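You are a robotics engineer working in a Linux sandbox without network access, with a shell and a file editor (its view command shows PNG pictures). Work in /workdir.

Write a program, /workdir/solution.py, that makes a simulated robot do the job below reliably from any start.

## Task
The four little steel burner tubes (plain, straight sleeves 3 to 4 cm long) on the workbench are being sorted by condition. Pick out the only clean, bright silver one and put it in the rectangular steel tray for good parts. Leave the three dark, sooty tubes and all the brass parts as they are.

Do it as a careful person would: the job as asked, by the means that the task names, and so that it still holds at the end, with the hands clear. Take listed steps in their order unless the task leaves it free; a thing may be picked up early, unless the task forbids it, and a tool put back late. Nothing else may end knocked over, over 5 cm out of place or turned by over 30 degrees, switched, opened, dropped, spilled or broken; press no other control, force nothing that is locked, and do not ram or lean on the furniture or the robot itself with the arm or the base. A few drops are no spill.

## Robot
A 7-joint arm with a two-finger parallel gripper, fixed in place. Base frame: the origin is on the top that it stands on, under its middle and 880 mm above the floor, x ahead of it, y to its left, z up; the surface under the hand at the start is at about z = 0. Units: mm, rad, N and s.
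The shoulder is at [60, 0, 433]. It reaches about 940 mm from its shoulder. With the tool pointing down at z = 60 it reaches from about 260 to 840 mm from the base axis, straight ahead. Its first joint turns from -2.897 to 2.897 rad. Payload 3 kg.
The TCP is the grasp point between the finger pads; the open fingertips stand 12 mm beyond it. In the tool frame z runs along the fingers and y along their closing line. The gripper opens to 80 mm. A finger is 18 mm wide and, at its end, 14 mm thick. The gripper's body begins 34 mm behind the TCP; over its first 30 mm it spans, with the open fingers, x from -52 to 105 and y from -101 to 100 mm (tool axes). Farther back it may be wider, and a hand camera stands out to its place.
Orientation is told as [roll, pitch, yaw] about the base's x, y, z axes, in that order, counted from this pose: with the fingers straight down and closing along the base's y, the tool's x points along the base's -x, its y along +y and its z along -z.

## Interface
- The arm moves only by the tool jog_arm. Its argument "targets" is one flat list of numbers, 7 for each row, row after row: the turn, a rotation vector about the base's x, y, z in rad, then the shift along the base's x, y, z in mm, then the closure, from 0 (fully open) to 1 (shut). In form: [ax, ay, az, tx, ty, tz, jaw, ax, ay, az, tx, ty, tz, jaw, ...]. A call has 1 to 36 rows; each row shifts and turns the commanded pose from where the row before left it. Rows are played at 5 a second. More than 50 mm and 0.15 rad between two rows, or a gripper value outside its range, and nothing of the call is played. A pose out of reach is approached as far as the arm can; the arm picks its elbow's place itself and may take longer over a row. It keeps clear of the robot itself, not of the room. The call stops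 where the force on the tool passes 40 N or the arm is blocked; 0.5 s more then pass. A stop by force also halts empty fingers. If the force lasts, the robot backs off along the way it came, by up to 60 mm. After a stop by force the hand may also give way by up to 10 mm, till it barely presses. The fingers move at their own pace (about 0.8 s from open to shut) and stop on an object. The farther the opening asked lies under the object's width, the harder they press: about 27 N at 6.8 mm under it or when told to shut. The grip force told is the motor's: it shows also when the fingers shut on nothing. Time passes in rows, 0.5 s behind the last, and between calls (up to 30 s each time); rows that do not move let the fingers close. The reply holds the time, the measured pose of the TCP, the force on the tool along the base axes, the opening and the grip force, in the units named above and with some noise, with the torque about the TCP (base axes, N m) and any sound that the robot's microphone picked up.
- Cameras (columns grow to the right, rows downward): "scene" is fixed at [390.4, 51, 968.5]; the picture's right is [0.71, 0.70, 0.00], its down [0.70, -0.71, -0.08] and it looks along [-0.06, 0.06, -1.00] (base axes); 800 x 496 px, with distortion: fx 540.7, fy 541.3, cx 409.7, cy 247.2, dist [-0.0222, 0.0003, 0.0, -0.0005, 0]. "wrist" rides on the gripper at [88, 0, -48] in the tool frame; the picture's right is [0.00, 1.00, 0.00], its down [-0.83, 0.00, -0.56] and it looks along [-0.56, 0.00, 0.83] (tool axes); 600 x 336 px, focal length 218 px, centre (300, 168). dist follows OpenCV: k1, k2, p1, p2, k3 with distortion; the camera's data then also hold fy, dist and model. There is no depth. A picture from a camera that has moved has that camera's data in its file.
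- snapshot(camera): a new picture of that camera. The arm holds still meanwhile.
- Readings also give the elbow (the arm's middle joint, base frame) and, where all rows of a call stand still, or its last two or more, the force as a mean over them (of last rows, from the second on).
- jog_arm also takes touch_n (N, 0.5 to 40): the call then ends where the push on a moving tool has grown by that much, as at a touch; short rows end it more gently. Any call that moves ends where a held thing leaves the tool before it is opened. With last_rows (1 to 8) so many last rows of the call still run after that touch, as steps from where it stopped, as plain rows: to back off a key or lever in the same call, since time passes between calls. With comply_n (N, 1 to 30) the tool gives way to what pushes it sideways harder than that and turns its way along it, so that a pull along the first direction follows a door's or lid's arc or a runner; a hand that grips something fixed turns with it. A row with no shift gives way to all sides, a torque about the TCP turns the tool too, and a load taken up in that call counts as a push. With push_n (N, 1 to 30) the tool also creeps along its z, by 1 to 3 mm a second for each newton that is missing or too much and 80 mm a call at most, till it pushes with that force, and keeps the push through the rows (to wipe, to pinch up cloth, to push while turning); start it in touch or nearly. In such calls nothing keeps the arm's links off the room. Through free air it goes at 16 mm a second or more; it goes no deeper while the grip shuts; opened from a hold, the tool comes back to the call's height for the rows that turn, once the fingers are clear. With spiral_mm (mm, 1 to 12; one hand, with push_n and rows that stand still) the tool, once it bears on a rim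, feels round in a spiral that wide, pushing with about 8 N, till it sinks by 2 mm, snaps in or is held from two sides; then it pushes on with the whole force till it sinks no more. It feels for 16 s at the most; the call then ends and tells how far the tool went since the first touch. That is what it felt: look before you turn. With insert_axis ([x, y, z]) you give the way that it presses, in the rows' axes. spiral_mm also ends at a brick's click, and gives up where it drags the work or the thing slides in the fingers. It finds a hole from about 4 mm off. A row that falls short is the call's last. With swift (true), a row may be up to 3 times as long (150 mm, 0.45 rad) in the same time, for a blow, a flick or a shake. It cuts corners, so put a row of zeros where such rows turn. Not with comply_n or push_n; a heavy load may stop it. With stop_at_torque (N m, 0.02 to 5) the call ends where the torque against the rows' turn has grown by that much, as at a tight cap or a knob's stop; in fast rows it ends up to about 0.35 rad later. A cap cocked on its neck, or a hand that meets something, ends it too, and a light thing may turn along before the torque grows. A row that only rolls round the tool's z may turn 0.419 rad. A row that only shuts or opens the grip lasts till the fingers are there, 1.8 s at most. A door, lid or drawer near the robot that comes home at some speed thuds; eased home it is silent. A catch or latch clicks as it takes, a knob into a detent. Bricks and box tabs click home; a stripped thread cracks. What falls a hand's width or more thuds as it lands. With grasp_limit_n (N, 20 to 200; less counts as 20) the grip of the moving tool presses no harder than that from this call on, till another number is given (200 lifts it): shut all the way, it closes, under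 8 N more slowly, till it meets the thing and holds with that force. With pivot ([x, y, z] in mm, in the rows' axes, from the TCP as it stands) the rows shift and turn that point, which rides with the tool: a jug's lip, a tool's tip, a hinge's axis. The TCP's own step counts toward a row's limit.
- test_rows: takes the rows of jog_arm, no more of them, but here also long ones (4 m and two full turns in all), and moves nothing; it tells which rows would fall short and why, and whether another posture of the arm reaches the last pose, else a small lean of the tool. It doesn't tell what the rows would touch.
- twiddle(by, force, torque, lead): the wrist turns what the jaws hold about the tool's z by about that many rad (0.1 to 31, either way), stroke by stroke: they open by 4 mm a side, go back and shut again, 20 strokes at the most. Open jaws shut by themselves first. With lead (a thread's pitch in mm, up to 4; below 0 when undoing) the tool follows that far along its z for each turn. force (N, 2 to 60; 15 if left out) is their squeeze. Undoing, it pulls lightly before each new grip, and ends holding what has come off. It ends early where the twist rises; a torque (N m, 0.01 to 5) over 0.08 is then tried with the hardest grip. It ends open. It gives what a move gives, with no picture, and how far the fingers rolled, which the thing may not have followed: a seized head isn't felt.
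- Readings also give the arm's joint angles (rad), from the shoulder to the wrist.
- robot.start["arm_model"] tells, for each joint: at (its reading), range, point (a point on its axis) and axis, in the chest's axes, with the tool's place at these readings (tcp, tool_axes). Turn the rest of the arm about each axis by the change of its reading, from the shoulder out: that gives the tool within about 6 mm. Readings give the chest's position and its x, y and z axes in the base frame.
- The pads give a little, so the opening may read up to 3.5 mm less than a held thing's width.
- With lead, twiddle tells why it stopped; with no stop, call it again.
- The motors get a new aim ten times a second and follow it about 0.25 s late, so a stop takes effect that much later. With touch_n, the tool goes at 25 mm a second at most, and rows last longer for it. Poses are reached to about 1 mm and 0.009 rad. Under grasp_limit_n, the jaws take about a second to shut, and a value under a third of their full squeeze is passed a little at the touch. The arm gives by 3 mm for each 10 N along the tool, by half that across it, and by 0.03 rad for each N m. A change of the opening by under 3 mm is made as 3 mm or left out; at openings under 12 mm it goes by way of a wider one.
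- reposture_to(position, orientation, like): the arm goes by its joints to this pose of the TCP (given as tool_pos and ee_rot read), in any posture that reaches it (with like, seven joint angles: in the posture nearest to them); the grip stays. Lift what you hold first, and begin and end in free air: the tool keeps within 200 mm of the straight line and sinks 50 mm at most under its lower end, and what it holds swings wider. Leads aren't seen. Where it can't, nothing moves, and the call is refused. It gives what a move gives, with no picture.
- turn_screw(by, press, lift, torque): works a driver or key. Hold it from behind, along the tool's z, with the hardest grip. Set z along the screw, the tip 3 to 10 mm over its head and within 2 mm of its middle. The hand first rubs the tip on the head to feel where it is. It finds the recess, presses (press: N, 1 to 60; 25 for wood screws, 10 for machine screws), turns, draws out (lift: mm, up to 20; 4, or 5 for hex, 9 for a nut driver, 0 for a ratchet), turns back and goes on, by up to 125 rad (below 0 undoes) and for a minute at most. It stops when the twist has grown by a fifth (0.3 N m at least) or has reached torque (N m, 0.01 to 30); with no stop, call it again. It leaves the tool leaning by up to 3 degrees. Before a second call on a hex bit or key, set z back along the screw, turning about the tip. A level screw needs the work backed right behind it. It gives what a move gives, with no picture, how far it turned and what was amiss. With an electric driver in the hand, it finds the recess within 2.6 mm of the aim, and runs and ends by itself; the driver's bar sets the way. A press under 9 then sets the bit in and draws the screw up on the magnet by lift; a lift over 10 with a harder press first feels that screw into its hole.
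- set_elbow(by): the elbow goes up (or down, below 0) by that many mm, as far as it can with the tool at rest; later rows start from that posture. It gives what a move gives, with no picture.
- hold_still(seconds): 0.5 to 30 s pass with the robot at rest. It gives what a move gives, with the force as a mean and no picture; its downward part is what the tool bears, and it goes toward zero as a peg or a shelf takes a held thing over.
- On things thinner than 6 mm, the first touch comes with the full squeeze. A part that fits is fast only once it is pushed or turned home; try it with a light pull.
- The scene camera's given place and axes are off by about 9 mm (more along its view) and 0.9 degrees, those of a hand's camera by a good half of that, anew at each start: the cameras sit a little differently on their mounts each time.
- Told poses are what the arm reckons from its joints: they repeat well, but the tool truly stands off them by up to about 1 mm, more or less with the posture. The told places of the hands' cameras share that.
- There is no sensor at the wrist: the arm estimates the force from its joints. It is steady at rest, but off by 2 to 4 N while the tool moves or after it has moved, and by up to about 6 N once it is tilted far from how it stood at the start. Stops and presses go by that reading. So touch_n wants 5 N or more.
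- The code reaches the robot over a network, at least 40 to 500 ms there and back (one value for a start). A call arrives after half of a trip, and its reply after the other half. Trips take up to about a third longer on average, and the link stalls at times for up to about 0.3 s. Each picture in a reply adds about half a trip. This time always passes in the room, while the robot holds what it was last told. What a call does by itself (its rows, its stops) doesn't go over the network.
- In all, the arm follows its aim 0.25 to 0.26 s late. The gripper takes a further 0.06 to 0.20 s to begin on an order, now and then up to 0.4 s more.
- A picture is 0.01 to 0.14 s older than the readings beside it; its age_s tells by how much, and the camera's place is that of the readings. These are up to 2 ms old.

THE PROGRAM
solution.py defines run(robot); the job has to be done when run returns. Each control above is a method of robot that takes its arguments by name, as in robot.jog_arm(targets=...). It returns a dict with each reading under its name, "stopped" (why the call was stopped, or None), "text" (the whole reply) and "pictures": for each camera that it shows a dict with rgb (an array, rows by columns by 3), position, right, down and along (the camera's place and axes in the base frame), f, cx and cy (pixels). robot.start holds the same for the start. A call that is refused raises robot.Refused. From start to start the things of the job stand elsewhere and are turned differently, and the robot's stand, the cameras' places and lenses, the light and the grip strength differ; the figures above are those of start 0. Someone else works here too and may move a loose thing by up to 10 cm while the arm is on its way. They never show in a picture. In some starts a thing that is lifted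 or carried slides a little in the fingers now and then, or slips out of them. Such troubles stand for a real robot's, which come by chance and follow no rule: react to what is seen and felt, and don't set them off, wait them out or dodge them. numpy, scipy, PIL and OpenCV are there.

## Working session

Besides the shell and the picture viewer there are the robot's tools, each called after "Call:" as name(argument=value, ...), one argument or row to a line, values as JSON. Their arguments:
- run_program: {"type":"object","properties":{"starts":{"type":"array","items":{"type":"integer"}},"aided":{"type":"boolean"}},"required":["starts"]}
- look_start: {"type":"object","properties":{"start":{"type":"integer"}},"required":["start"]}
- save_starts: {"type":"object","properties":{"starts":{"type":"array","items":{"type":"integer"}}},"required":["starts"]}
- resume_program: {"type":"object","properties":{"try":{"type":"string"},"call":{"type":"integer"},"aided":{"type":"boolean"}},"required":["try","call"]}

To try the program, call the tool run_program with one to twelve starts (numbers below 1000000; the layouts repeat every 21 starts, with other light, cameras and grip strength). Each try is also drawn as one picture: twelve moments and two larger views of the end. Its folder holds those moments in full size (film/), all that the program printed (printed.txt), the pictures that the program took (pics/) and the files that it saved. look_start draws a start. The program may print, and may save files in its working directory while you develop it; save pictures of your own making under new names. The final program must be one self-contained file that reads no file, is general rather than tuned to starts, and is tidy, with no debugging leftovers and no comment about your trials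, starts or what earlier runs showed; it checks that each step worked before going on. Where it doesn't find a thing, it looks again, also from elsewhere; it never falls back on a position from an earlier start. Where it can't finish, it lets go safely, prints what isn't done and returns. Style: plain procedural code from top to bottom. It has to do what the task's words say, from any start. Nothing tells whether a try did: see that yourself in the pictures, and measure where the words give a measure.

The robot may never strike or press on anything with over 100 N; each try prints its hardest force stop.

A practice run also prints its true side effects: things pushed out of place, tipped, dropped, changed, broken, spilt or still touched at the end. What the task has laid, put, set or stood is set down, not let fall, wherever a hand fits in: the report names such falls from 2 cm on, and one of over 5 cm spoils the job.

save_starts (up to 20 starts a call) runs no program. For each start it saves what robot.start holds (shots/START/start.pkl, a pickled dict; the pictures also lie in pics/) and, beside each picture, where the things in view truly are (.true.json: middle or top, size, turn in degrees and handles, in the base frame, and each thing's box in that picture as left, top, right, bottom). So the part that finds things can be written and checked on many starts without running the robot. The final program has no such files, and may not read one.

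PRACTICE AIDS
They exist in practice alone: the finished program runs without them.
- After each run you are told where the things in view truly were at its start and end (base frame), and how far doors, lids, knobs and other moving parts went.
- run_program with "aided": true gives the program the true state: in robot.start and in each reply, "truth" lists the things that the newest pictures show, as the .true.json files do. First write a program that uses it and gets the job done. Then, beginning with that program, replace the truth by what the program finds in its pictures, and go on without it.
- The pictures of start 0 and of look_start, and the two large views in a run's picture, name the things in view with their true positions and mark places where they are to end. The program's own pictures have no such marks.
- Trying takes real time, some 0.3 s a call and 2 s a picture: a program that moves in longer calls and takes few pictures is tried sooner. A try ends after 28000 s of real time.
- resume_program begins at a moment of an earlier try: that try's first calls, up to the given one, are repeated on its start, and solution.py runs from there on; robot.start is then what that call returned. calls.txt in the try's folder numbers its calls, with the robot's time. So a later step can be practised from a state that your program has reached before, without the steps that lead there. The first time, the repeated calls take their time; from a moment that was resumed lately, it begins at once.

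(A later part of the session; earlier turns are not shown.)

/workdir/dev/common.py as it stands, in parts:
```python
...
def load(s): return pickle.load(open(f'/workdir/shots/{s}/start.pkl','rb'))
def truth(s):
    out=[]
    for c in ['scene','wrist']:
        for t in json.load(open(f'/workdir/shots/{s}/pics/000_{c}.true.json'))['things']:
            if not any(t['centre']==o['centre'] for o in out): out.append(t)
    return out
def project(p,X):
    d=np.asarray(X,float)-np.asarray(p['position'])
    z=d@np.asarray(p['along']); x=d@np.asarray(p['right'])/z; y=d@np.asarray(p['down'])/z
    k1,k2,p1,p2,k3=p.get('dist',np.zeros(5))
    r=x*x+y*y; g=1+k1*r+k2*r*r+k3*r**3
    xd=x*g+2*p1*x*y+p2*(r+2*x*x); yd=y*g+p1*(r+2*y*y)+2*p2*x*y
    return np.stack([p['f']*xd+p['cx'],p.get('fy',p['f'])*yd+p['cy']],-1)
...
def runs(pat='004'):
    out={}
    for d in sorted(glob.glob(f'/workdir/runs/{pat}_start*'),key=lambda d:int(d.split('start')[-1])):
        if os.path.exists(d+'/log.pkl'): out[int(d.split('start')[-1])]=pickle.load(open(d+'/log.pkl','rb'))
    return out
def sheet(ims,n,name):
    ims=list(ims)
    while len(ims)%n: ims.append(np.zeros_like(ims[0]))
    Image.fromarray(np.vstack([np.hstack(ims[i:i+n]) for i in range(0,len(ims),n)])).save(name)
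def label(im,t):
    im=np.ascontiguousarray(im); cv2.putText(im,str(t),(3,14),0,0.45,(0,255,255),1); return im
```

View /workdir/dev/o.png

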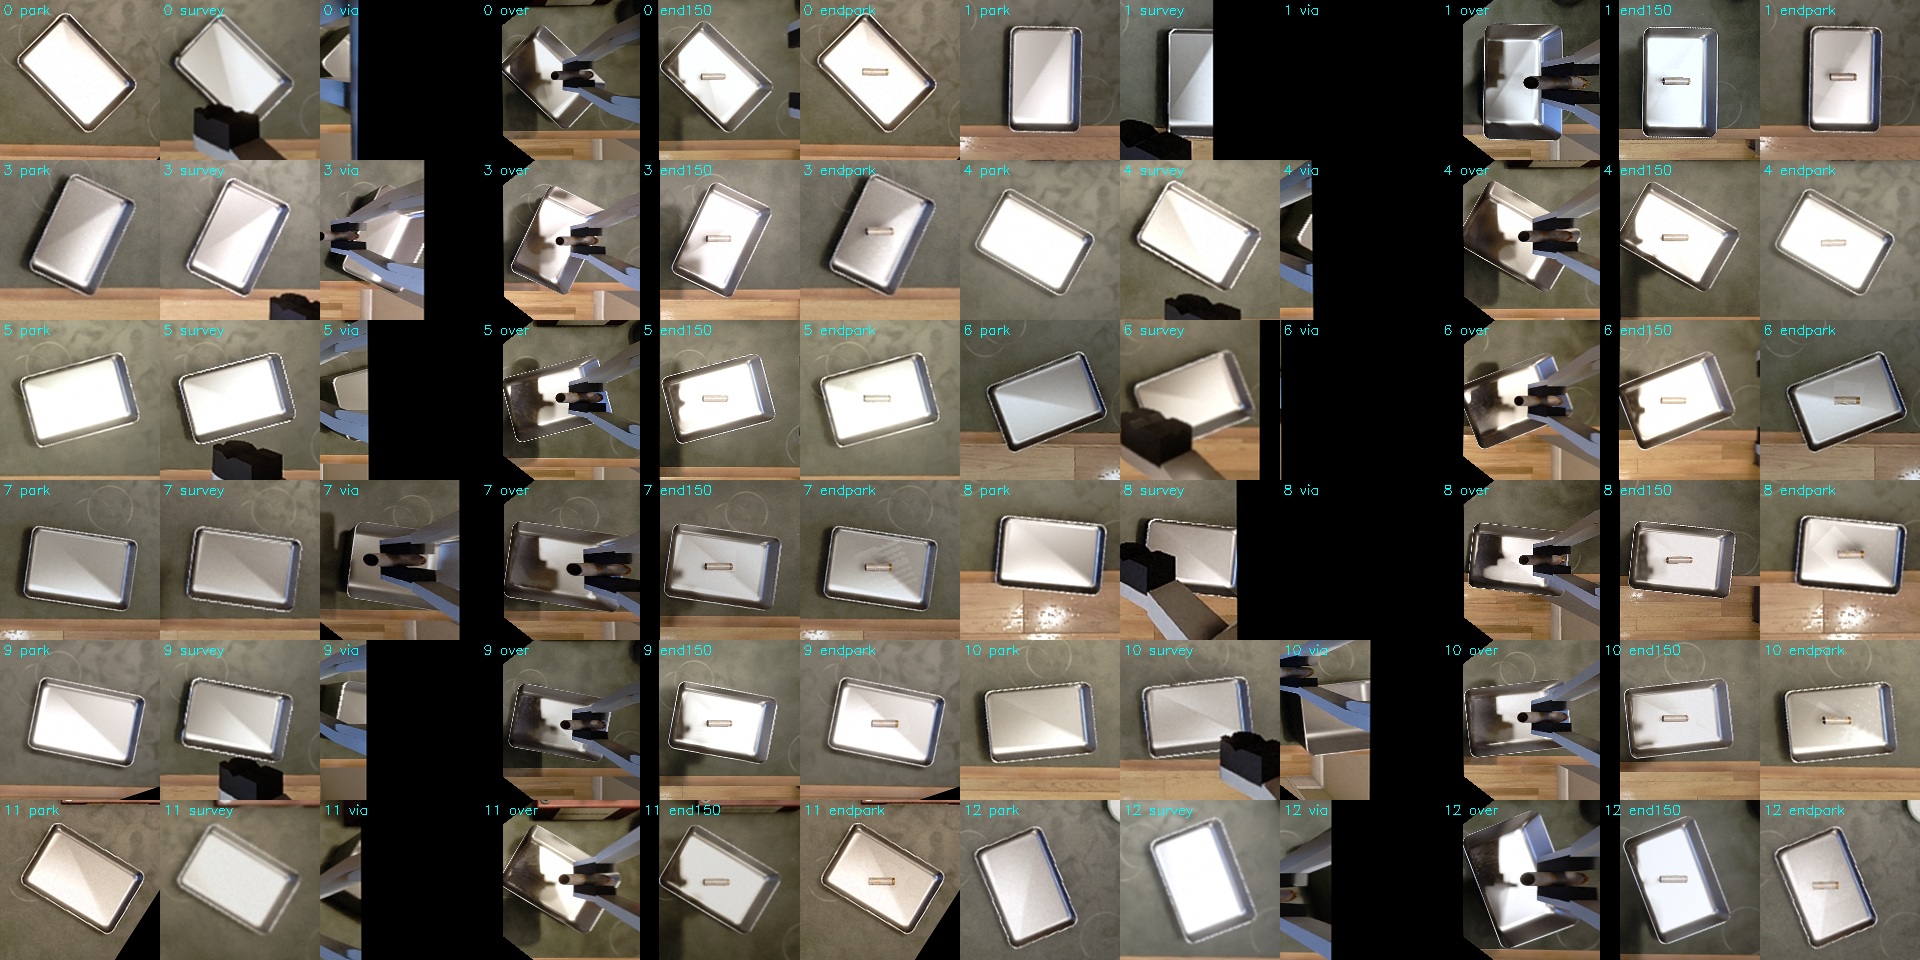

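```bash
cd /workdir/dev; cat > vis.py <<'E'
import cv2
import numpy as np

TUBE_RADIUS = 6.0
TRAY_HALF = (83.5, 56.0)
TRAY_RIM = 22.0


def heading(angle):
    return np.array([np.cos(angle), np.sin(angle)])


def top_view(picture, centre, half, height, step):
    """The picture as seen from straight above on the level plane at that height."""
    ticks = np.arange(-round(half / step), round(half / step) + 1) * step
    x, y = np.meshgrid(centre[0] + ticks, centre[1] + ticks)
    rays = np.stack([x, y, np.full_like(x, height)], axis=-1) - picture["position"]
    depth = np.maximum(rays @ picture["along"], 1.0)
    u = np.clip(rays @ picture["right"] / depth, -1.5, 1.5)
    v = np.clip(rays @ picture["down"] / depth, -1.5, 1.5)
    k1, k2, p1, p2, k3 = picture.get("dist", np.zeros(5))
    rr = u * u + v * v
    gain = np.maximum(1 + rr * (k1 + rr * (k2 + rr * k3)), 0.7)
    column = picture["cx"] + picture["f"] * (u * gain + 2 * p1 * u * v + p2 * (rr + 2 * u * u))
    row = picture["cy"] + picture.get("fy", picture["f"]) * (v * gain + p1 * (rr + 2 * v * v) + 2 * p2 * u * v)
    rgb = np.log(picture["rgb"].astype(np.float32) + 8)
    view = cv2.remap(rgb, column.astype(np.float32), row.astype(np.float32), cv2.INTER_LINEAR, borderMode=cv2.BORDER_REPLICATE)
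    seen = (column >= 0) & (column < rgb.shape[1]) & (row >= 0) & (row < rgb.shape[0])
    return view, seen.astype(np.float32)


def turned(image, angle):
    """The image turned about its middle so that the heading at that angle runs along its rows."""
    middle = (image.shape[0] - 1) / 2
    matrix = cv2.getRotationMatrix2D((middle, middle), np.degrees(angle), 1)
    return cv2.warpAffine(image, matrix, image.shape[:2], borderMode=cv2.BORDER_REPLICATE)


def patch_means(image, step, size, places):
    """For each place (along, across), a map of the mean over a patch of that size lying there."""
    mean = cv2.blur(image, tuple(2 * int(side / step / 2) + 1 for side in size))
    return np.array([cv2.warpAffine(mean, np.float32([[1, 0, -a / step], [0, 1, -b / step]]), image.shape[:2], borderMode=cv2.BORDER_REPLICATE) for a, b in places])


def matches(rate, picture, centre, half, height, step, angles, count=1):
    view, seen = top_view(picture, centre, half, height, step)
    grey = view.mean(axis=2)
    warmth = view[..., 0] - view[..., 2]
    middle = len(grey) // 2
    rows, columns = np.indices(grey.shape) - middle
    outside = np.hypot(rows, columns) > middle
    found = []
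    for angle in angles:
        score = rate(turned(grey, angle), turned(warmth, angle), turned(seen, angle), step)
        score[outside] = -9
        for _ in range(count):
            _, best, _, (column, row) = cv2.minMaxLoc(score)
            at = centre + step * ((column - middle) * heading(angle) + (row - middle) * heading(angle + np.pi / 2))
            found.append({"score": best, "at": at, "angle": angle})
            cv2.circle(score, (column, row), int(25 / step), -9, -1)
    kept = []
    for item in sorted(found, key=lambda item: -item["score"]):
        if all(np.linalg.norm(item["at"] - other["at"]) > 25 for other in kept):
            kept.append(item)
    return kept[:count]


def rate_bright_tube(grey, warmth, seen, step):
    body = patch_means(grey, step, (10, 3), [(a, b) for a in (-11, 0, 11) for b in (-3, 0, 3)])
    flanks = patch_means(grey, step, (10, 3), [(a, b) for a in (-12, 0, 12) for b in (-12, 12)])
    ends = patch_means(grey, step, (4, 8), [(-28, 0), (28, 0)])
    contrast = (body.min(0) + body.mean(0)) / 2 - np.maximum(flanks.max(0), ends.mean(0))
    tint = patch_means(warmth, step, (24, 6), [(0, 0), (0, -13), (0, 13)])
    brassy = np.maximum(tint[0] - (tint[1] + tint[2]) / 2 - 0.15, 0)
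    return (contrast - 2 * brassy) * (patch_means(seen, step, (50, 26), [(0, 0)])[0] > 0.99)


def rate_tray(grey, warmth, seen, step):
    smooth = cv2.GaussianBlur(grey, (0, 0), 0.6)
    sides = []
    for axis in (0, 1):
        near = patch_means(smooth, step, (0, 8) if axis == 0 else (8, 0), [np.eye(2)[axis] * d for d in (-4, 0, 4)])
        ridge = np.clip((near[1] - np.maximum(near[0], near[2])) / 0.08, 0, 1) * seen
        ridge = cv2.dilate(ridge, np.ones((1, 3) if axis == 0 else (3, 1)))
        length = 2 * TRAY_HALF[1 - axis] - 24
        sides += list(patch_means(ridge, step, (0, length) if axis == 0 else (length, 0), [np.eye(2)[axis] * d * TRAY_HALF[axis] for d in (-1, 1)]))
    rough = np.minimum(abs(smooth - cv2.GaussianBlur(grey, (0, 0), 3 / step)) / 0.08, 1)
    return np.mean(sides, axis=0) - patch_means(rough, step, (120, 65), [(0, 0)])[0]
E
cat > ev.py <<'E'
from common import *
from vis import *
import time,sys
R=runs()
A=np.radians(np.arange(0,180,10))
data={}
for s,d in R.items():
    for l in d['log']:
        if 'pic' in l: data.setdefault(l['tag'],[]).append((s,l['pic'],l['K']['tube']['centre'],l['K']['tray']['centre']))
for s in range(40):
    T=truth(s); data.setdefault('start',[]).append((s,load(s)['pictures']['scene'],[t for t in T if t.get('yaw')==164][0]['centre'],[t for t in T if 'tray' in t['name']][0]['centre']))
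if __name__=='__main__':
  for tag in ['start','park','survey','t200','t130','t70']:
    o=[];t0=time.time()
    for s,p,tu,tr in data[tag]:
        far=tag in('start','park','survey')
        m=matches(rate_bright_tube,p,np.array([400,100.]) if far else np.array(tu[:2]),480 if far else 150,6,1.5 if far else 1,A,3)
        good=[x for x in m if np.linalg.norm(x['at']-tu[:2])<40]; bad=[x for x in m if np.linalg.norm(x['at']-tu[:2])>=40]
        o.append(f"{s}:{good[0]['score'] if good else -1:.2f}/{bad[0]['score']:.2f}@{(bad[0]['at']-tu[:2]).round().astype(int)}")
    print(tag,round((time.time()-t0)/len(o),2),' '.join(o))
  for tag in ['start','park','survey','over','end150','endpark']:
    o=[];t0=time.time()
    for s,p,tu,tr in data[tag]:
        far=tag in('start','park','survey','endpark')
        m=sum([matches(rate_tray,p,np.array([450,50.]) if far else np.array(tr[:2]),480 if far else 220,z,2,np.radians(np.arange(0,180,3)),3) for z in ([22] if far else [12,17,22,27,32])],[])
        m.sort(key=lambda x:-x['score'])
        good=[x for x in m if np.linalg.norm(x['at']-tr[:2])<40]; bad=[x for x in m if np.linalg.norm(x['at']-tr[:2])>=40]
        o.append(f"{s}:{good[0]['score'] if good else -1:.2f}({np.linalg.norm(m[0]['at']-tr[:2]):.0f})/{bad[0]['score'] if bad else -1:.2f}")
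    print('TRAY',tag,round((time.time()-t0)/len(o),2),' '.join(o))
E
python3 ev.py
```

```text
start 0.84 0:0.98/0.59@[-281  149] 1:0.50/0.54@[-165  -52] 2:0.39/0.36@[277 281] 3:-1.00/0.64@[420  -4] 4:0.51/0.36@[-156  -57] 5:0.33/0.34@[-241   99] 6:0.91/0.72@[-180  -56] 7:0.40/0.48@[-208  -22] 8:-1.00/0.45@[-155   52] 9:0.47/0.36@[-230  112] 10:-1.00/0.68@[436  -2] 11:0.49/0.67@[-133  -36] 12:0.50/0.46@[-242  -30] 13:0.49/0.44@[-241   90] 14:-1.00/0.55@[-265   98] 15:0.42/0.61@[369  52] 16:-1.00/0.47@[-143  -36] 17:0.38/0.63@[473  59] 18:0.35/0.61@[468 -15] 19:-1.00/0.56@[-156  -48] 20:0.43/0.41@[-246   77] 21:0.56/0.48@[-210 -175] 22:-1.00/0.70@[-231 -193] 23:-1.00/0.71@[155 290] 24:-1.00/0.54@[ 472 -257] 25:0.58/0.49@[-206  -40] 26:0.46/0.43@[-114    6] 27:0.46/0.59@[-168  -53] 28:0.74/0.33@[264  61] 29:0.49/0.47@[-177  -66] 30:0.92/0.56@[  7 105] 31:0.48/0.57@[-152    5] 32:-1.00/0.59@[ 372 -423] 33:0.84/0.56@[-130   62] 34:0.41/0.37@[ 324 -426] 35:0.44/0.48@[-166  -34] 36:0.36/0.42@[419  -6] 37:0.57/0.62@[-179  -56] 38:0.54/0.64@[180 235] 39:-1.00/0.60@[401  33]
park 0.84 0:0.52/0.58@[-281  150] 1:0.49/0.53@[-165  -52] 3:-1.00/0.70@[419  -4] 4:0.41/0.49@[-167  -59] 5:0.34/0.35@[-243   99] 6:0.56/0.66@[-183  -59] 7:0.40/0.49@[-208  -22] 8:0.51/0.58@[-158  -49] 9:0.48/0.36@[-230  112] 10:-1.00/0.69@[436  -2] 11:0.49/0.67@[-133  -36] 12:0.50/0.45@[-242  -30]
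survey 0.88 0:-1.00/0.56@[387  88] 1:-1.00/0.56@[-198  -60] 3:0.51/0.38@[413 184] 4:0.43/0.54@[-205  -50] 5:-1.00/0.62@[442  44] 6:0.44/0.48@[-206  -56] 7:0.56/0.69@[427 173] 8:-1.00/0.51@[-182  -54] 9:0.44/0.59@[-139    2] 10:0.43/0.61@[444  50] 11:0.50/0.41@[-146  -42] 12:0.57/0.28@[492 -79]
t200 0.24 0:0.43/0.66@[-130  -43] 1:0.45/0.41@[-140  -49] 3:0.38/0.28@[-149    8] 4:0.41/0.28@[-141  -42] 5:0.40/0.50@[-147    8] 6:0.43/0.48@[-142  -47] 7:0.44/0.43@[-147   11] 8:0.40/0.55@[-143  -39] 9:0.40/0.55@[-144   15] 10:0.42/0.22@[-148    7] 11:0.45/0.52@[-144  -42] 12:0.43/0.14@[ 5 61]
t130 0.23 0:0.39/0.62@[-64 126] 1:0.45/0.38@[-137  -43] 3:0.39/0.22@[-138   52] 4:0.44/0.27@[-143  -42] 5:0.34/0.55@[-149    6] 6:0.39/0.52@[-142  -47] 7:0.46/0.25@[-136   56] 8:0.38/0.42@[-149    9] 9:0.34/0.73@[-117  -35] 10:0.40/0.37@[-131  -34] 11:0.44/0.43@[-144  -42] 12:0.45/0.30@[-118  -32]
t70 0.24 0:-1.00/0.50@[-55  79] 1:-1.00/0.75@[-42 106] 3:-1.00/0.68@[-37  90] 4:-1.00/0.71@[-57  96] 5:-1.00/0.78@[-49  89] 6:-1.00/0.63@[-45  83] 7:-1.00/0.90@[-26 108] 8:-1.00/0.79@[-40  95] 9:-1.00/0.70@[-29  90] 10:-1.00/0.81@[-51  93] 11:-1.00/0.79@[-46  94] 12:-1.00/0.90@[-59 104]
TRAY start 1.01 0:0.98(13)/-1.00 1:0.72(8)/0.27 2:0.51(7)/0.24 3:0.72(8)/-1.00 4:0.79(8)/-1.00 5:0.73(1)/0.33 6:0.83(10)/0.26 7:0.69(17)/-1.00 8:0.78(17)/0.31 9:0.88(11)/0.31 10:0.61(3)/-1.00 11:0.85(6)/-1.00 12:0.89(25)/-1.00 13:0.39(9)/0.24 14:0.93(25)/0.33 15:0.61(14)/0.28 16:0.83(10)/-1.00 17:0.52(22)/0.31 18:0.48(11)/0.26 19:0.61(12)/0.26 20:0.55(14)/0.26 21:0.34(416)/0.38 22:0.52(18)/0.27 23:0.92(18)/0.29 24:0.50(13)/0.20 25:0.85(13)/0.29 26:0.72(31)/-1.00 27:0.79(9)/0.27 28:0.94(13)/-1.00 29:0.61(17)/0.32 30:0.90(17)/0.35 31:0.52(10)/0.27 32:0.69(25)/0.30 33:0.95(2)/-1.00 34:0.78(17)/0.29 35:0.81(10)/0.26 36:0.54(14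)/0.26 37:0.94(8)/-1.00 38:0.92(12)/-1.00 39:0.70(10)/0.25
TRAY park 1.05 0:0.98(14)/-1.00 1:0.70(8)/0.27 3:0.74(8)/-1.00 4:0.80(9)/0.29 5:0.74(3)/0.32 6:0.82(10)/0.27 7:0.65(16)/-1.00 8:0.77(17)/0.32 9:0.90(9)/0.32 10:0.73(4)/-1.00 11:0.84(6)/-1.00 12:0.89(25)/-1.00
TRAY survey 0.94 0:0.63(15)/0.30 1:0.29(7)/0.28 3:0.89(6)/0.29 4:0.75(8)/-1.00 5:0.74(5)/0.29 6:0.44(8)/0.24 7:0.82(18)/-1.00 8:-1.00(115)/0.24 9:0.71(5)/-1.00 10:0.76(8)/0.28 11:0.55(2)/0.23 12:0.49(9)/-1.00
TRAY over 1.45 0:0.25(8)/0.22 1:0.16(213)/0.18 3:0.16(220)/0.16 4:-1.00(201)/0.17 5:0.19(217)/0.23 6:-1.00(174)/0.19 7:0.15(187)/0.20 8:-1.00(154)/0.20 9:0.21(101)/0.21 10:-1.00(116)/0.22 11:-1.00(170)/0.18 12:0.23(21)/0.19
TRAY end150 1.47 0:0.88(7)/0.20 1:0.52(4)/0.31 3:0.75(6)/0.21 4:0.86(10)/0.21 5:0.86(4)/0.27 6:0.77(6)/0.22 7:0.84(10)/0.29 8:0.55(6)/0.26 9:0.85(7)/0.30 10:0.84(4)/0.32 11:0.86(2)/0.18 12:0.82(11)/0.29
TRAY endpark 1.14 0:0.91(13)/0.27 1:0.60(8)/0.27 3:0.68(9)/0.21 4:0.76(9)/0.26 5:0.68(1)/0.32 6:0.74(10)/0.25 7:0.52(19)/0.27 8:0.70(17)/0.32 9:0.82(9)/0.30 10:0.65(4)/-1.00 11:0.76(6)/0.23 12:0.84(25)/-1.00
```

```bash
cd /workdir/dev; python3 -c "
from ev import *
ims=[]
for tag,i in [('park',0),('park',2),('park',5),('park',10),('survey',1),('survey',10),('t200',1),('t130',0)]:
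    s,p,tu,tr=data[tag][i]
    v,seen=top_view(p,np.array([430,100.]),470,6,2.0)
    sm=cv2.GaussianBlur(v,(0,0),1.5)
    g=v.mean(2); 
    rough=np.sqrt(cv2.GaussianBlur((cv2.GaussianBlur(g,(0,0),0.7)-cv2.GaussianBlur(g,(0,0),2))**2,(0,0),1.5))
    ch=np.clip(128+600*(sm-sm.mean(2,keepdims=True)),0,255)*np.clip(1-rough/0.08,0,1)[...,None]
    ims+= [label(np.clip((np.exp(v)-8)*seen[...,None],0,255).astype(np.uint8)[::-1],f'{s} {tag}'),(ch*seen[...,None]).astype(np.uint8)[::-1]]
sheet([cv2.resize(i,(400,400),interpolation=cv2.INTER_AREA) for i in ims],4,'o.png')
"
```

```text
(no output)
```

View /workdir/dev/o.png

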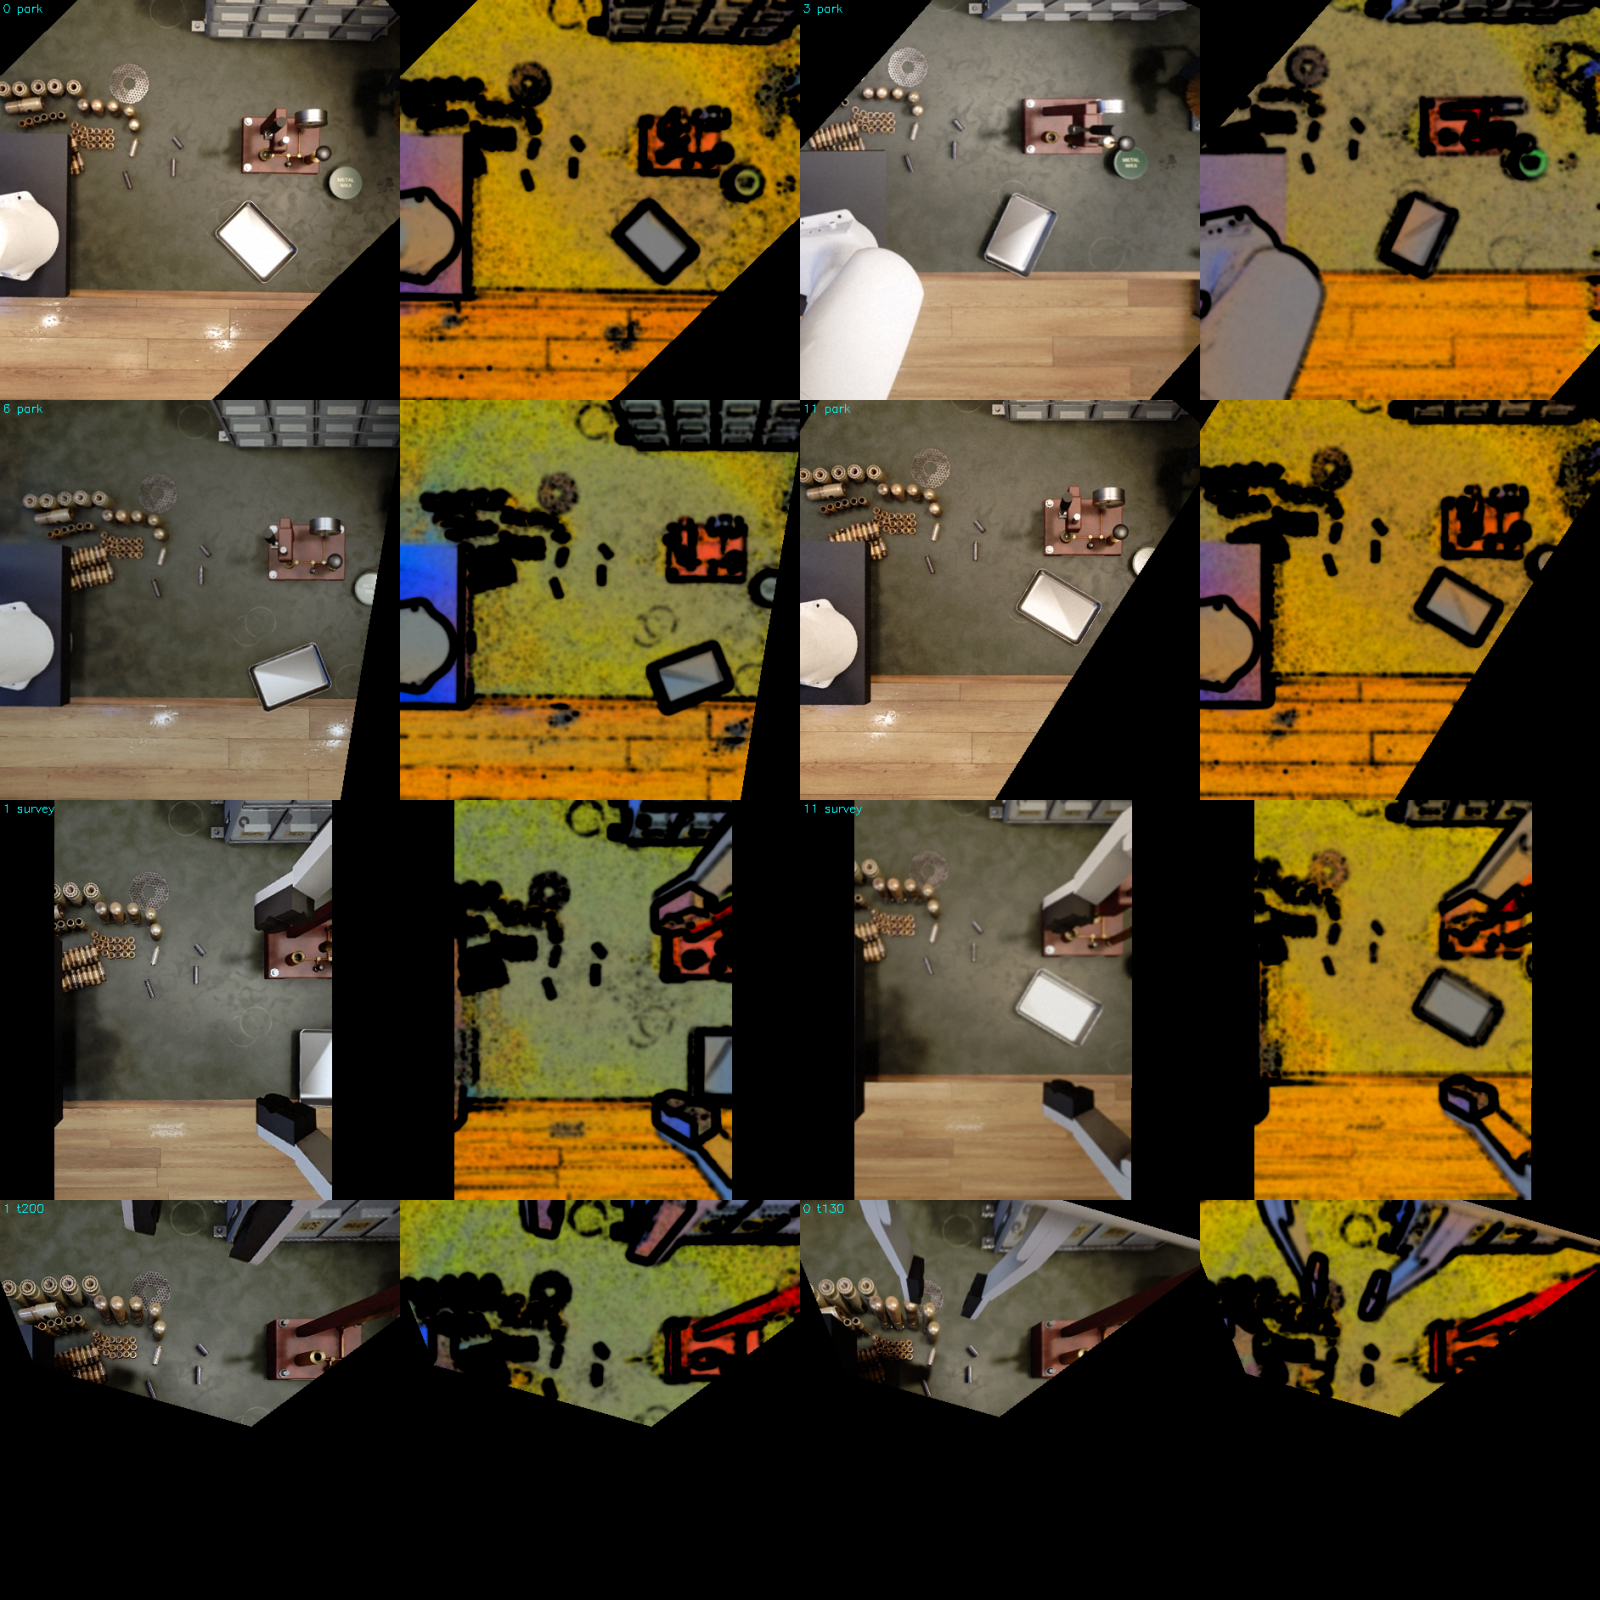

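```bash
cd /workdir; cat > solution.py <<'E'
import numpy as np, pickle
from scipy.spatial.transform import Rotation as R

def run(robot):
    st={'p':np.array(robot.start['tool_pos']),'e':np.array(robot.start['ee_rot']),'j':0.0,'r':robot.start}
    rng=np.random.default_rng(int(abs(st['p']).sum()*10))
    log=[]; K={}; ev=[]
    def upd(r,tag):
        for t in r.get('truth') or []:
            k='tray' if 'tray' in t['name'] else 'tube' if t.get('size')==[12.0,13.0,42.0] else None
            if k: K[k]=t
    def go(p,rpy,j=None,step=45,drop=False,**kw):
        d=np.array(p,float)-st['p']; w=np.array(rpy)-st['e']
        if j is not None: st['j']=j
        n=int(max(1,np.ceil(np.linalg.norm(d)/step),np.ceil(np.linalg.norm(w)/0.14)))
        rows=[]
        for i in range(n):
            rows+=[*(R.from_euler('xyz',st['e']+w*(i+1)/n)*R.from_euler('xyz',st['e']+w*i/n).inv()).as_rotvec(),*(d/n),0.7 if drop and i>0 else st['j']]
        r=robot.jog_arm(targets=[float(x) for x in rows],**kw)
        st['p']=np.array(p,float); st['e']=np.array(rpy,float); st['r']=r
        if r['stopped']:
            st['p']=np.array(r['tool_pos']); e=np.array(r['ee_rot']); e[2]=(e[2]+2)%(2*np.pi)-2; st['e']=e
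        log.append(dict(tag='move',goal=list(p),**{k:v for k,v in r.items() if k not in('truth',)}))
        return r
    def snap(c,tag):
        r=robot.snapshot(camera=c); upd(r,tag)
        log.append(dict(tag=tag,pic=r['pictures'][c],truth=r['truth'],K=dict(K),tool=st['r']['tool_pos'],rot=st['r']['ee_rot'],width=st['r']['gripper_width'])); return r
    upd(robot.start,'start')
    def tube():
        t=K['tube']; return np.array(t['centre'][:2]),np.radians((t['yaw']-90+45)%180-45)
    home,y=tube()
    dark=home+np.array([[94,-45],[104,12],[-13,-76]])
    for k in range(6):
        go([*st['p'][:2],320] if np.hypot(*st['p'][:2])>350 else [*(st['p'][:2]*350/np.hypot(*st['p'][:2])),320],st['e'])
        go([300,-330,340],[0,0,0]); snap('scene','park')
        p,_=tube(); h=p*max(1,350/np.hypot(*p))
        go([*h,320],[0,0,y],0.55)
        go([*h,200],[0,0,y]); snap('wrist','t200')
        go([*h,200],[0,0,y-np.pi/2 if y>np.pi/4 else y+np.pi/2]); snap('wrist','t200b')
        go([*p,120],[0,0,y]); snap('wrist','t130')
        p,_=tube(); go([*p,70],[0,0,y]); snap('wrist','t70')
        p,_=tube(); go([*p,70],[0,0,y])
        go([*p,16],[0,0,y],touch_n=8); go([*p,10],[0,0,y],step=0.8,touch_n=5); go(st['p']+[0,0,0.8],[0,0,y])
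        z=st['p'][2]
        go(st['p'],[0,0,y],1.0)
        go([*p,55],[0,0,y])
        q=np.array(K['tray']['centre'][:2])
        if k in(1,3,5):
            yy=[np.pi/2,1.1,np.pi/2][k//2]; off=[0,20,30][k//2]
            go([*(q-off*np.array([np.cos(yy),np.sin(yy)])),55],[0,0,yy]); snap('wrist','over')
        if k==5: break
        while True:
            n=home+rng.uniform([-20,-230],[150,60]) if k!=2 else q+rng.uniform(-140,140,2)
            if k==2 and (n[0]>q[0] or not -270<n[1]-home[1]<-170): continue
            a=np.radians(K['tray']['yaw']); u=(n-q)@[np.cos(a),np.sin(a)]; v=(n-q)@[-np.sin(a),np.cos(a)]
            if np.linalg.norm(dark-n,axis=1).min()>48 and (n[0]-home[0]>70 or n[1]-home[1]<0) and np.hypot(*n)>290 and (abs(u)>120 or abs(v)>92): break
        y=np.radians(rng.uniform(-45,135))
        if k in (1,3):
            n=home+[90,-170]; d=np.array([np.cos(y+(k==3)*np.pi/2),np.sin(y+(k==3)*np.pi/2)])*60
            go([*(n-d),55],[0,0,y]); r=go([*(n+d),55],[0,0,y],step=20,drop=True); st['j']=0.7; ev.append((k,n,d,r['text']))
        else:
            go([*n,55],[0,0,y]); go([*n,z+1],[0,0,y],touch_n=8); go(st['p'],[0,0,y],0.7)
        go([*st['p'][:2],70],st['e'])
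    go([*q,55],[0,0,yy])
    go([*q,13],[0,0,yy],touch_n=6)
    go(st['p'],[0,0,yy],0.65)
    go([*q,150],[0,0,yy]); snap('wrist','end150')
    go([*q,220],[0,0,yy]); snap('wrist','end220')
    pickle.dump(dict(log=log,ev=ev),open('log.pkl','wb'))
E
cp solution.py dev/collect.py
```

```text
(no output)
```

Call:
run_program(
  starts=[2,13,14,16,18,29],
  aided=true,
)

```text
start 2: the program ran to its end; ended at 215 s after 139 calls; force stops 0; side effects: none; picture: runs/005_start2/film.png
truly, at the start (base frame, mm): burner tube middle [276.0, 206.0, 6.0], turned 164.0 degrees; steel parts tray middle [524.0, -46.0, 11.0], turned 77.0 degrees; clamp lever middle [558.0, 210.0, 210.0], turned to 0.0 degrees (shut 0.0, open 90.0); clamp ram middle [580.0, 190.0, 170.0], slid to 0.0 (shut 0.0, open 32.0); sealing pad middle [580.0, 190.0, 103.0], slid to -0.0 (shut 0.0, open 13.0); hand pump middle [680.0, 180.0, 123.0], slid to -0.0 (shut 0.0, open 40.0); vent button middle [635.0, 170.0, 32.0], slid to -0.0 (shut 0.0, open 4.0); burner tube middle [370.0, 161.0, 6.0], turned 0.0 degrees; short burner tube middle [380.0, 218.0, 7.0], turned 40.0 degrees; burner tube middle [263.0, 130.0, 6.0], turned 20.0 degrees; lid of the wax tin middle [770.0, 130.0, 20.0], turned 0.0 degrees
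truly, at the end (base frame, mm): burner tube middle [276.0, 206.0, 6.0], turned 164.0 degrees; steel parts tray middle [524.0, -46.0, 11.0], turned 77.0 degrees
truly, parts that move: clamp lever turns from 0 (shut) to 90 (open) degrees: 0 at the start, 0 to 0 on the way, 0 at the end; clamp ram slides from 0 (shut) to 32 (open) mm: 0 at the start, 0 to 0 on the way, 0 at the end; sealing pad slides from 0 (shut) to 13 (open) mm: -0 at the start, -0 to -0 on the way, -0 at the end; hand pump slides from 0 (shut) to 40 (open) mm: -0 at the start, -0 to -0 on the way, -0 at the end; vent button slides from 0 (shut) to 4 (open) mm: -0 at the start, -0 to -0 on the way, -0 at the end

start 13: the program ran to its end; ended at 233 s after 139 calls; force stops 0; side effects: none; picture: runs/005_start13/film.png
truly, at the start (base frame, mm): burner tube middle [276.0, 206.0, 6.0], turned 164.0 degrees; steel parts tray middle [491.0, -48.0, 11.0], turned 178.0 degrees; clamp lever middle [558.0, 210.0, 210.0], turned to 0.0 degrees (shut 0.0, open 90.0); sealing pad middle [580.0, 190.0, 103.0], slid to -0.0 (shut 0.0, open 13.0); hand pump middle [680.0, 180.0, 123.0], slid to -0.0 (shut 0.0, open 40.0); vent button middle [635.0, 170.0, 32.0], slid to -0.0 (shut 0.0, open 4.0); lid of the wax tin middle [770.0, 130.0, 20.0], turned 0.0 degrees; gauge needle middle [658.0, 248.0, 103.0], turned to -0.0 degrees (shut 0.0, open 275.0); tin of wax middle [770.0, 130.0, 11.0], turned 0.0 degrees; burner tube middle [370.0, 161.0, 6.0], turned 0.0 degrees; short burner tube middle [380.0, 218.0, 7.0], turned 40.0 degrees; burner tube middle [263.0, 130.0, 6.0], turned 20.0 degrees
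truly, at the end (base frame, mm): burner tube middle [276.0, 206.0, 6.0], turned 164.0 degrees; steel parts tray middle [491.0, -48.0, 11.0], turned 178.0 degrees
truly, parts that move: clamp lever turns from 0 (shut) to 90 (open) degrees: 0 at the start, 0 to 0 on the way, 0 at the end; sealing pad slides from 0 (shut) to 13 (open) mm: -0 at the start, -0 to -0 on the way, -0 at the end; hand pump slides from 0 (shut) to 40 (open) mm: -0 at the start, -0 to -0 on the way, -0 at the end; vent button slides from 0 (shut) to 4 (open) mm: -0 at the start, -0 to -0 on the way, -0 at the end; gauge needle turns from 0 (shut) to 275 (open) degrees: -0 at the start, -0 to -0 on the way, -0 at the end; clamp ram slides from 0 (shut) to 32 (open) mm: 0 at the start, 0 to 0 on the way, 0 at the end

start 14: the program ran to its end; ended at 232 s after 139 calls; force stops 0; side effects: parts tray was pushed out of place; picture: runs/005_start14/film.png
truly, at the start (base frame, mm): burner tube middle [326.0, 206.0, 6.0], turned 164.0 degrees; steel parts tray middle [513.0, -39.0, 11.0], turned 74.0 degrees; clamp lever middle [608.0, 210.0, 210.0], turned to 0.0 degrees (shut 0.0, open 90.0); clamp ram middle [630.0, 190.0, 170.0], slid to 0.0 (shut 0.0, open 32.0); sealing pad middle [630.0, 190.0, 103.0], slid to -0.0 (shut 0.0, open 13.0); short burner tube middle [430.0, 218.0, 7.0], turned 40.0 degrees; hand pump middle [730.0, 180.0, 123.0], slid to -0.0 (shut 0.0, open 40.0); top left small parts cabinet drawer middle [544.0, 543.0, 248.0], slid to 0.0 (shut 0.0, open 125.0); burner tube middle [420.0, 161.0, 6.0], turned 0.0 degrees; short domed cap middle [329.0, 254.0, 20.0], turned 0.0 degrees; domed cap middle [318.0, 284.0, 24.0], turned 0.0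 degrees; second left small parts cabinet drawer middle [544.0, 543.0, 175.0], slid to 0.0 (shut 0.0, open 125.0); vent button middle [685.0, 170.0, 32.0], slid to -0.0 (shut 0.0, open 4.0); top second small parts cabinet drawer middle [642.0, 543.0, 248.0], slid to 0.0 (shut 0.0, open 125.0); washer middle [531.0, 523.0, 86.0], turned -175.0 degrees; domed cap middle [282.0, 293.0, 25.0], turned 0.0 degrees
truly, at the end (base frame, mm): burner tube middle [336.0, 9.0, 10.0], turned 180.0 degrees; steel parts tray middle [382.0, -3.0, 11.0], turned 90.0 degrees; burner tube middle [313.0, 130.0, 6.0], turned 20.0 degrees; burner tube middle [420.0, 161.0, 6.0], turned 0.0 degrees; threaded pipe nipple middle [202.0, 170.0, 6.0], turned 10.0 degrees; threaded pipe nipple middle [191.0, 162.0, 6.0], turned 11.0 degrees; knurled ring nut middle [271.0, 208.0, 4.0], turned 0.0 degrees; threaded pipe nipple middle [178.0, 160.0, 6.0], turned 10.0 degrees; knurled ring nut middle [256.0, 209.0, 4.0], turned 0.0 degrees; threaded pipe nipple middle [165.0, 159.0, 6.0], turned 11.0 degrees; knurled ring nut middle [240.0, 209.0, 4.0], turned 0.0 degrees; threaded pipe nipple middle [153.0, 153.0, 6.0], turned 9.0 degrees; knurled ring nut middle [273.0, 226.0, 4.0], turned 0.0 degrees; knurled ring nut middle [225.0, 207.0, 4.0], turned 0.0 degrees; short burner tube middle [430.0, 218.0, 7.0], turned 40.0 degrees; short domed cap middle [329.0, 254.0, 20.0], turned 0.0 degrees
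truly, parts that move: clamp lever turns from 0 (shut) to 90 (open) degrees: 0 at the start, 0 to 0 on the way, 0 at the end; clamp ram slides from 0 (shut) to 32 (open) mm: 0 at the start, 0 to 0 on the way, 0 at the end; sealing pad slides from 0 (shut) to 13 (open) mm: -0 at the start, -0 to -0 on the way, -0 at the end; hand pump slides from 0 (shut) to 40 (open) mm: -0 at the start, -0 to -0 on the way, -0 at the end; top left small parts cabinet drawer slides from 0 (shut) to 125 (open) mm: 0 at the start, 0 to 0 on the way, 0 at the end; second left small parts cabinet drawer slides from 0 (shut) to 125 (open) mm: 0 at the start, 0 to 0 on the way, 0 at the end; vent button slides from 0 (shut) to 4 (open) mm: -0 at the start, -0 to -0 on the way, -0 at the end; top second small parts cabinet drawer slides from 0 (shut) to 125 (open) mm: 0 at the start, 0 to 0 on the way, 0 at the end

start 16: the program ran to its end; ended at 231 s after 139 calls; force stops 0; side effects: none; picture: runs/005_start16/film.png
truly, at the start (base frame, mm): burner tube middle [326.0, 206.0, 6.0], turned 164.0 degrees; steel parts tray middle [443.0, -42.0, 11.0], turned 75.0 degrees; air chamber middle [193.0, 334.0, 21.0], turned -33.0 degrees; domed cap middle [246.0, 294.0, 25.0], turned 0.0 degrees; domed cap middle [282.0, 293.0, 25.0], turned 0.0 degrees; domed cap middle [215.0, 294.0, 26.0], turned 0.0 degrees; air chamber middle [150.0, 335.0, 21.0], turned 55.0 degrees; domed cap middle [318.0, 284.0, 24.0], turned 0.0 degrees; perforated disc middle [313.0, 357.0, 1.0], turned 0.0 degrees; air chamber middle [113.0, 333.0, 21.0], turned 92.0 degrees; short domed cap middle [329.0, 254.0, 20.0], turned 0.0 degrees; burner nozzle middle [163.0, 273.0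, 17.0], turned 0.0 degrees; burner nozzle middle [145.0, 270.0, 17.0], turned 0.0 degrees; knurled ring nut middle [238.0, 243.0, 4.0], turned 0.0 degrees; knurled ring nut middle [270.0, 242.0, 4.0], turned 0.0 degrees; knurled ring nut middle [254.0, 241.0, 4.0], turned 0.0 degrees
truly, at the end (base frame, mm): burner tube middle [326.0, 206.0, 6.0], turned 164.0 degrees; steel parts tray middle [443.0, -42.0, 11.0], turned 75.0 degrees
truly, parts that move: second left small parts cabinet drawer slides from 0 (shut) to 125 (open) mm: 0 at the start, 0 to 0 on the way, 0 at the end; third left small parts cabinet drawer slides from 0 (shut) to 125 (open) mm: 0 at the start, 0 to 0 on the way, 0 at the end; second second small parts cabinet drawer slides from 0 (shut) to 125 (open) mm: 0 at the start, 0 to 0 on the way, 0 at the end; bottom left small parts cabinet drawer slides from 0 (shut) to 125 (open) mm: 0 at the start, 0 to 0 on the way, 0 at the end; top left small parts cabinet drawer slides from 0 (shut) to 125 (open) mm: 0 at the start, 0 to 0 on the way, 0 at the end; top second small parts cabinet drawer slides from 0 (shut) to 125 (open) mm: 0 at the start, 0 to 0 on the way, 0 at the end; third second small parts cabinet drawer slides from 0 (shut) to 125 (open) mm: 0 at the start, 0 to 0 on the way, 0 at the end; clamp lever turns from 0 (shut) to 90 (open) degrees: 0 at the start, 0 to 0 on the way, 0 at the end

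start 18: the program ran to its end; ended at 214 s after 139 calls; force stops 0; side effects: none; picture: runs/005_start18/film.png
truly, at the start (base frame, mm): burner tube middle [276.0, 256.0, 6.0], turned 164.0 degrees; steel parts tray middle [396.0, 4.0, 11.0], turned -102.0 degrees; clamp lever middle [558.0, 260.0, 210.0], turned to 0.0 degrees (shut 0.0, open 90.0); clamp ram middle [580.0, 240.0, 170.0], slid to 0.0 (shut 0.0, open 32.0); sealing pad middle [580.0, 240.0, 103.0], slid to -0.0 (shut 0.0, open 13.0); hand pump middle [680.0, 230.0, 123.0], slid to -0.0 (shut 0.0, open 40.0)
truly, at the end (base frame, mm): burner tube middle [276.0, 256.0, 6.0], turned 164.0 degrees; steel parts tray middle [396.0, 4.0, 11.0], turned -102.0 degrees
truly, parts that move: clamp lever turns from 0 (shut) to 90 (open) degrees: 0 at the start, 0 to 0 on the way, 0 at the end; clamp ram slides from 0 (shut) to 32 (open) mm: 0 at the start, 0 to 0 on the way, 0 at the end; sealing pad slides from 0 (shut) to 13 (open) mm: -0 at the start, -0 to -0 on the way, -0 at the end; hand pump slides from 0 (shut) to 40 (open) mm: -0 at the start, -0 to -0 on the way, -0 at the end

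start 29: the program ran to its end; ended at 229 s after 139 calls; force stops 0; side effects: none; picture: runs/005_start29/film.png
truly, at the start (base frame, mm): burner tube middle [326.0, 206.0, 6.0], turned 164.0 degrees; steel parts tray middle [667.0, -101.0, 11.0], turned -6.0 degrees; clamp lever middle [608.0, 210.0, 210.0], turned to 0.0 degrees (shut 0.0, open 90.0); clamp ram middle [630.0, 190.0, 170.0], slid to 0.0 (shut 0.0, open 32.0); sealing pad middle [630.0, 190.0, 103.0], slid to -0.0 (shut 0.0, open 13.0); hand pump middle [730.0, 180.0, 123.0], slid to -0.0 (shut 0.0, open 40.0); vent button middle [685.0, 170.0, 32.0], slid to -0.0 (shut 0.0, open 4.0); short burner tube middle [430.0, 218.0, 7.0], turned 40.0 degrees; burner tube middle [313.0, 130.0, 6.0], turned 20.0 degrees; lid of the wax tin middle [820.0, 130.0, 20.0], turned 0.0 degrees; tin of wax middle [820.0, 130.0, 11.0], turned 0.0 degrees; short domed cap middle [329.0, 254.0, 20.0], turned 0.0 degrees; domed cap middle [318.0, 284.0, 24.0], turned 0.0 degrees; knurled ring nut middle [271.0, 208.0, 4.0], turned 0.0 degrees; knurled ring nut middle [273.0, 226.0, 4.0], turned 0.0 degrees; knurled ring nut middle [256.0, 209.0, 4.0], turned 0.0 degrees
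truly, at the end (base frame, mm): burner tube middle [660.0, -100.0, 10.0], turned 180.0 degrees; steel parts tray middle [667.0, -101.0, 11.0], turned -6.0 degrees; clamp ram middle [630.0, 190.0, 170.0], slid to 0.0 (shut 0.0, open 32.0); hand pump middle [730.0, 180.0, 123.0], slid to -0.0 (shut 0.0, open 40.0); sealing pad middle [630.0, 190.0, 103.0], slid to -0.0 (shut 0.0, open 13.0); clamp lever middle [608.0, 210.0, 210.0], turned to 0.0 degrees (shut 0.0, open 90.0); vent button middle [685.0, 170.0, 32.0], slid to -0.0 (shut 0.0, open 4.0); lid of the wax tin middle [820.0, 130.0, 20.0], turned 0.0 degrees; tin of wax middle [820.0, 130.0, 11.0], turned 0.0 degrees; burner tube middle [420.0, 161.0, 6.0], turned 0.0 degrees
truly, parts that move: clamp lever turns from 0 (shut) to 90 (open) degrees: 0 at the start, 0 to 0 on the way, 0 at the end; clamp ram slides from 0 (shut) to 32 (open) mm: 0 at the start, 0 to 0 on the way, 0 at the end; sealing pad slides from 0 (shut) to 13 (open) mm: -0 at the start, -0 to -0 on the way, -0 at the end; hand pump slides from 0 (shut) to 40 (open) mm: -0 at the start, -0 to -0 on the way, -0 at the end; vent button slides from 0 (shut) to 4 (open) mm: -0 at the start, -0 to -0 on the way, -0 at the end; gauge needle turns from 0 (shut) to 275 (open) degrees: -0 at the start, -0 to -0 on the way, -0 at the end
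```

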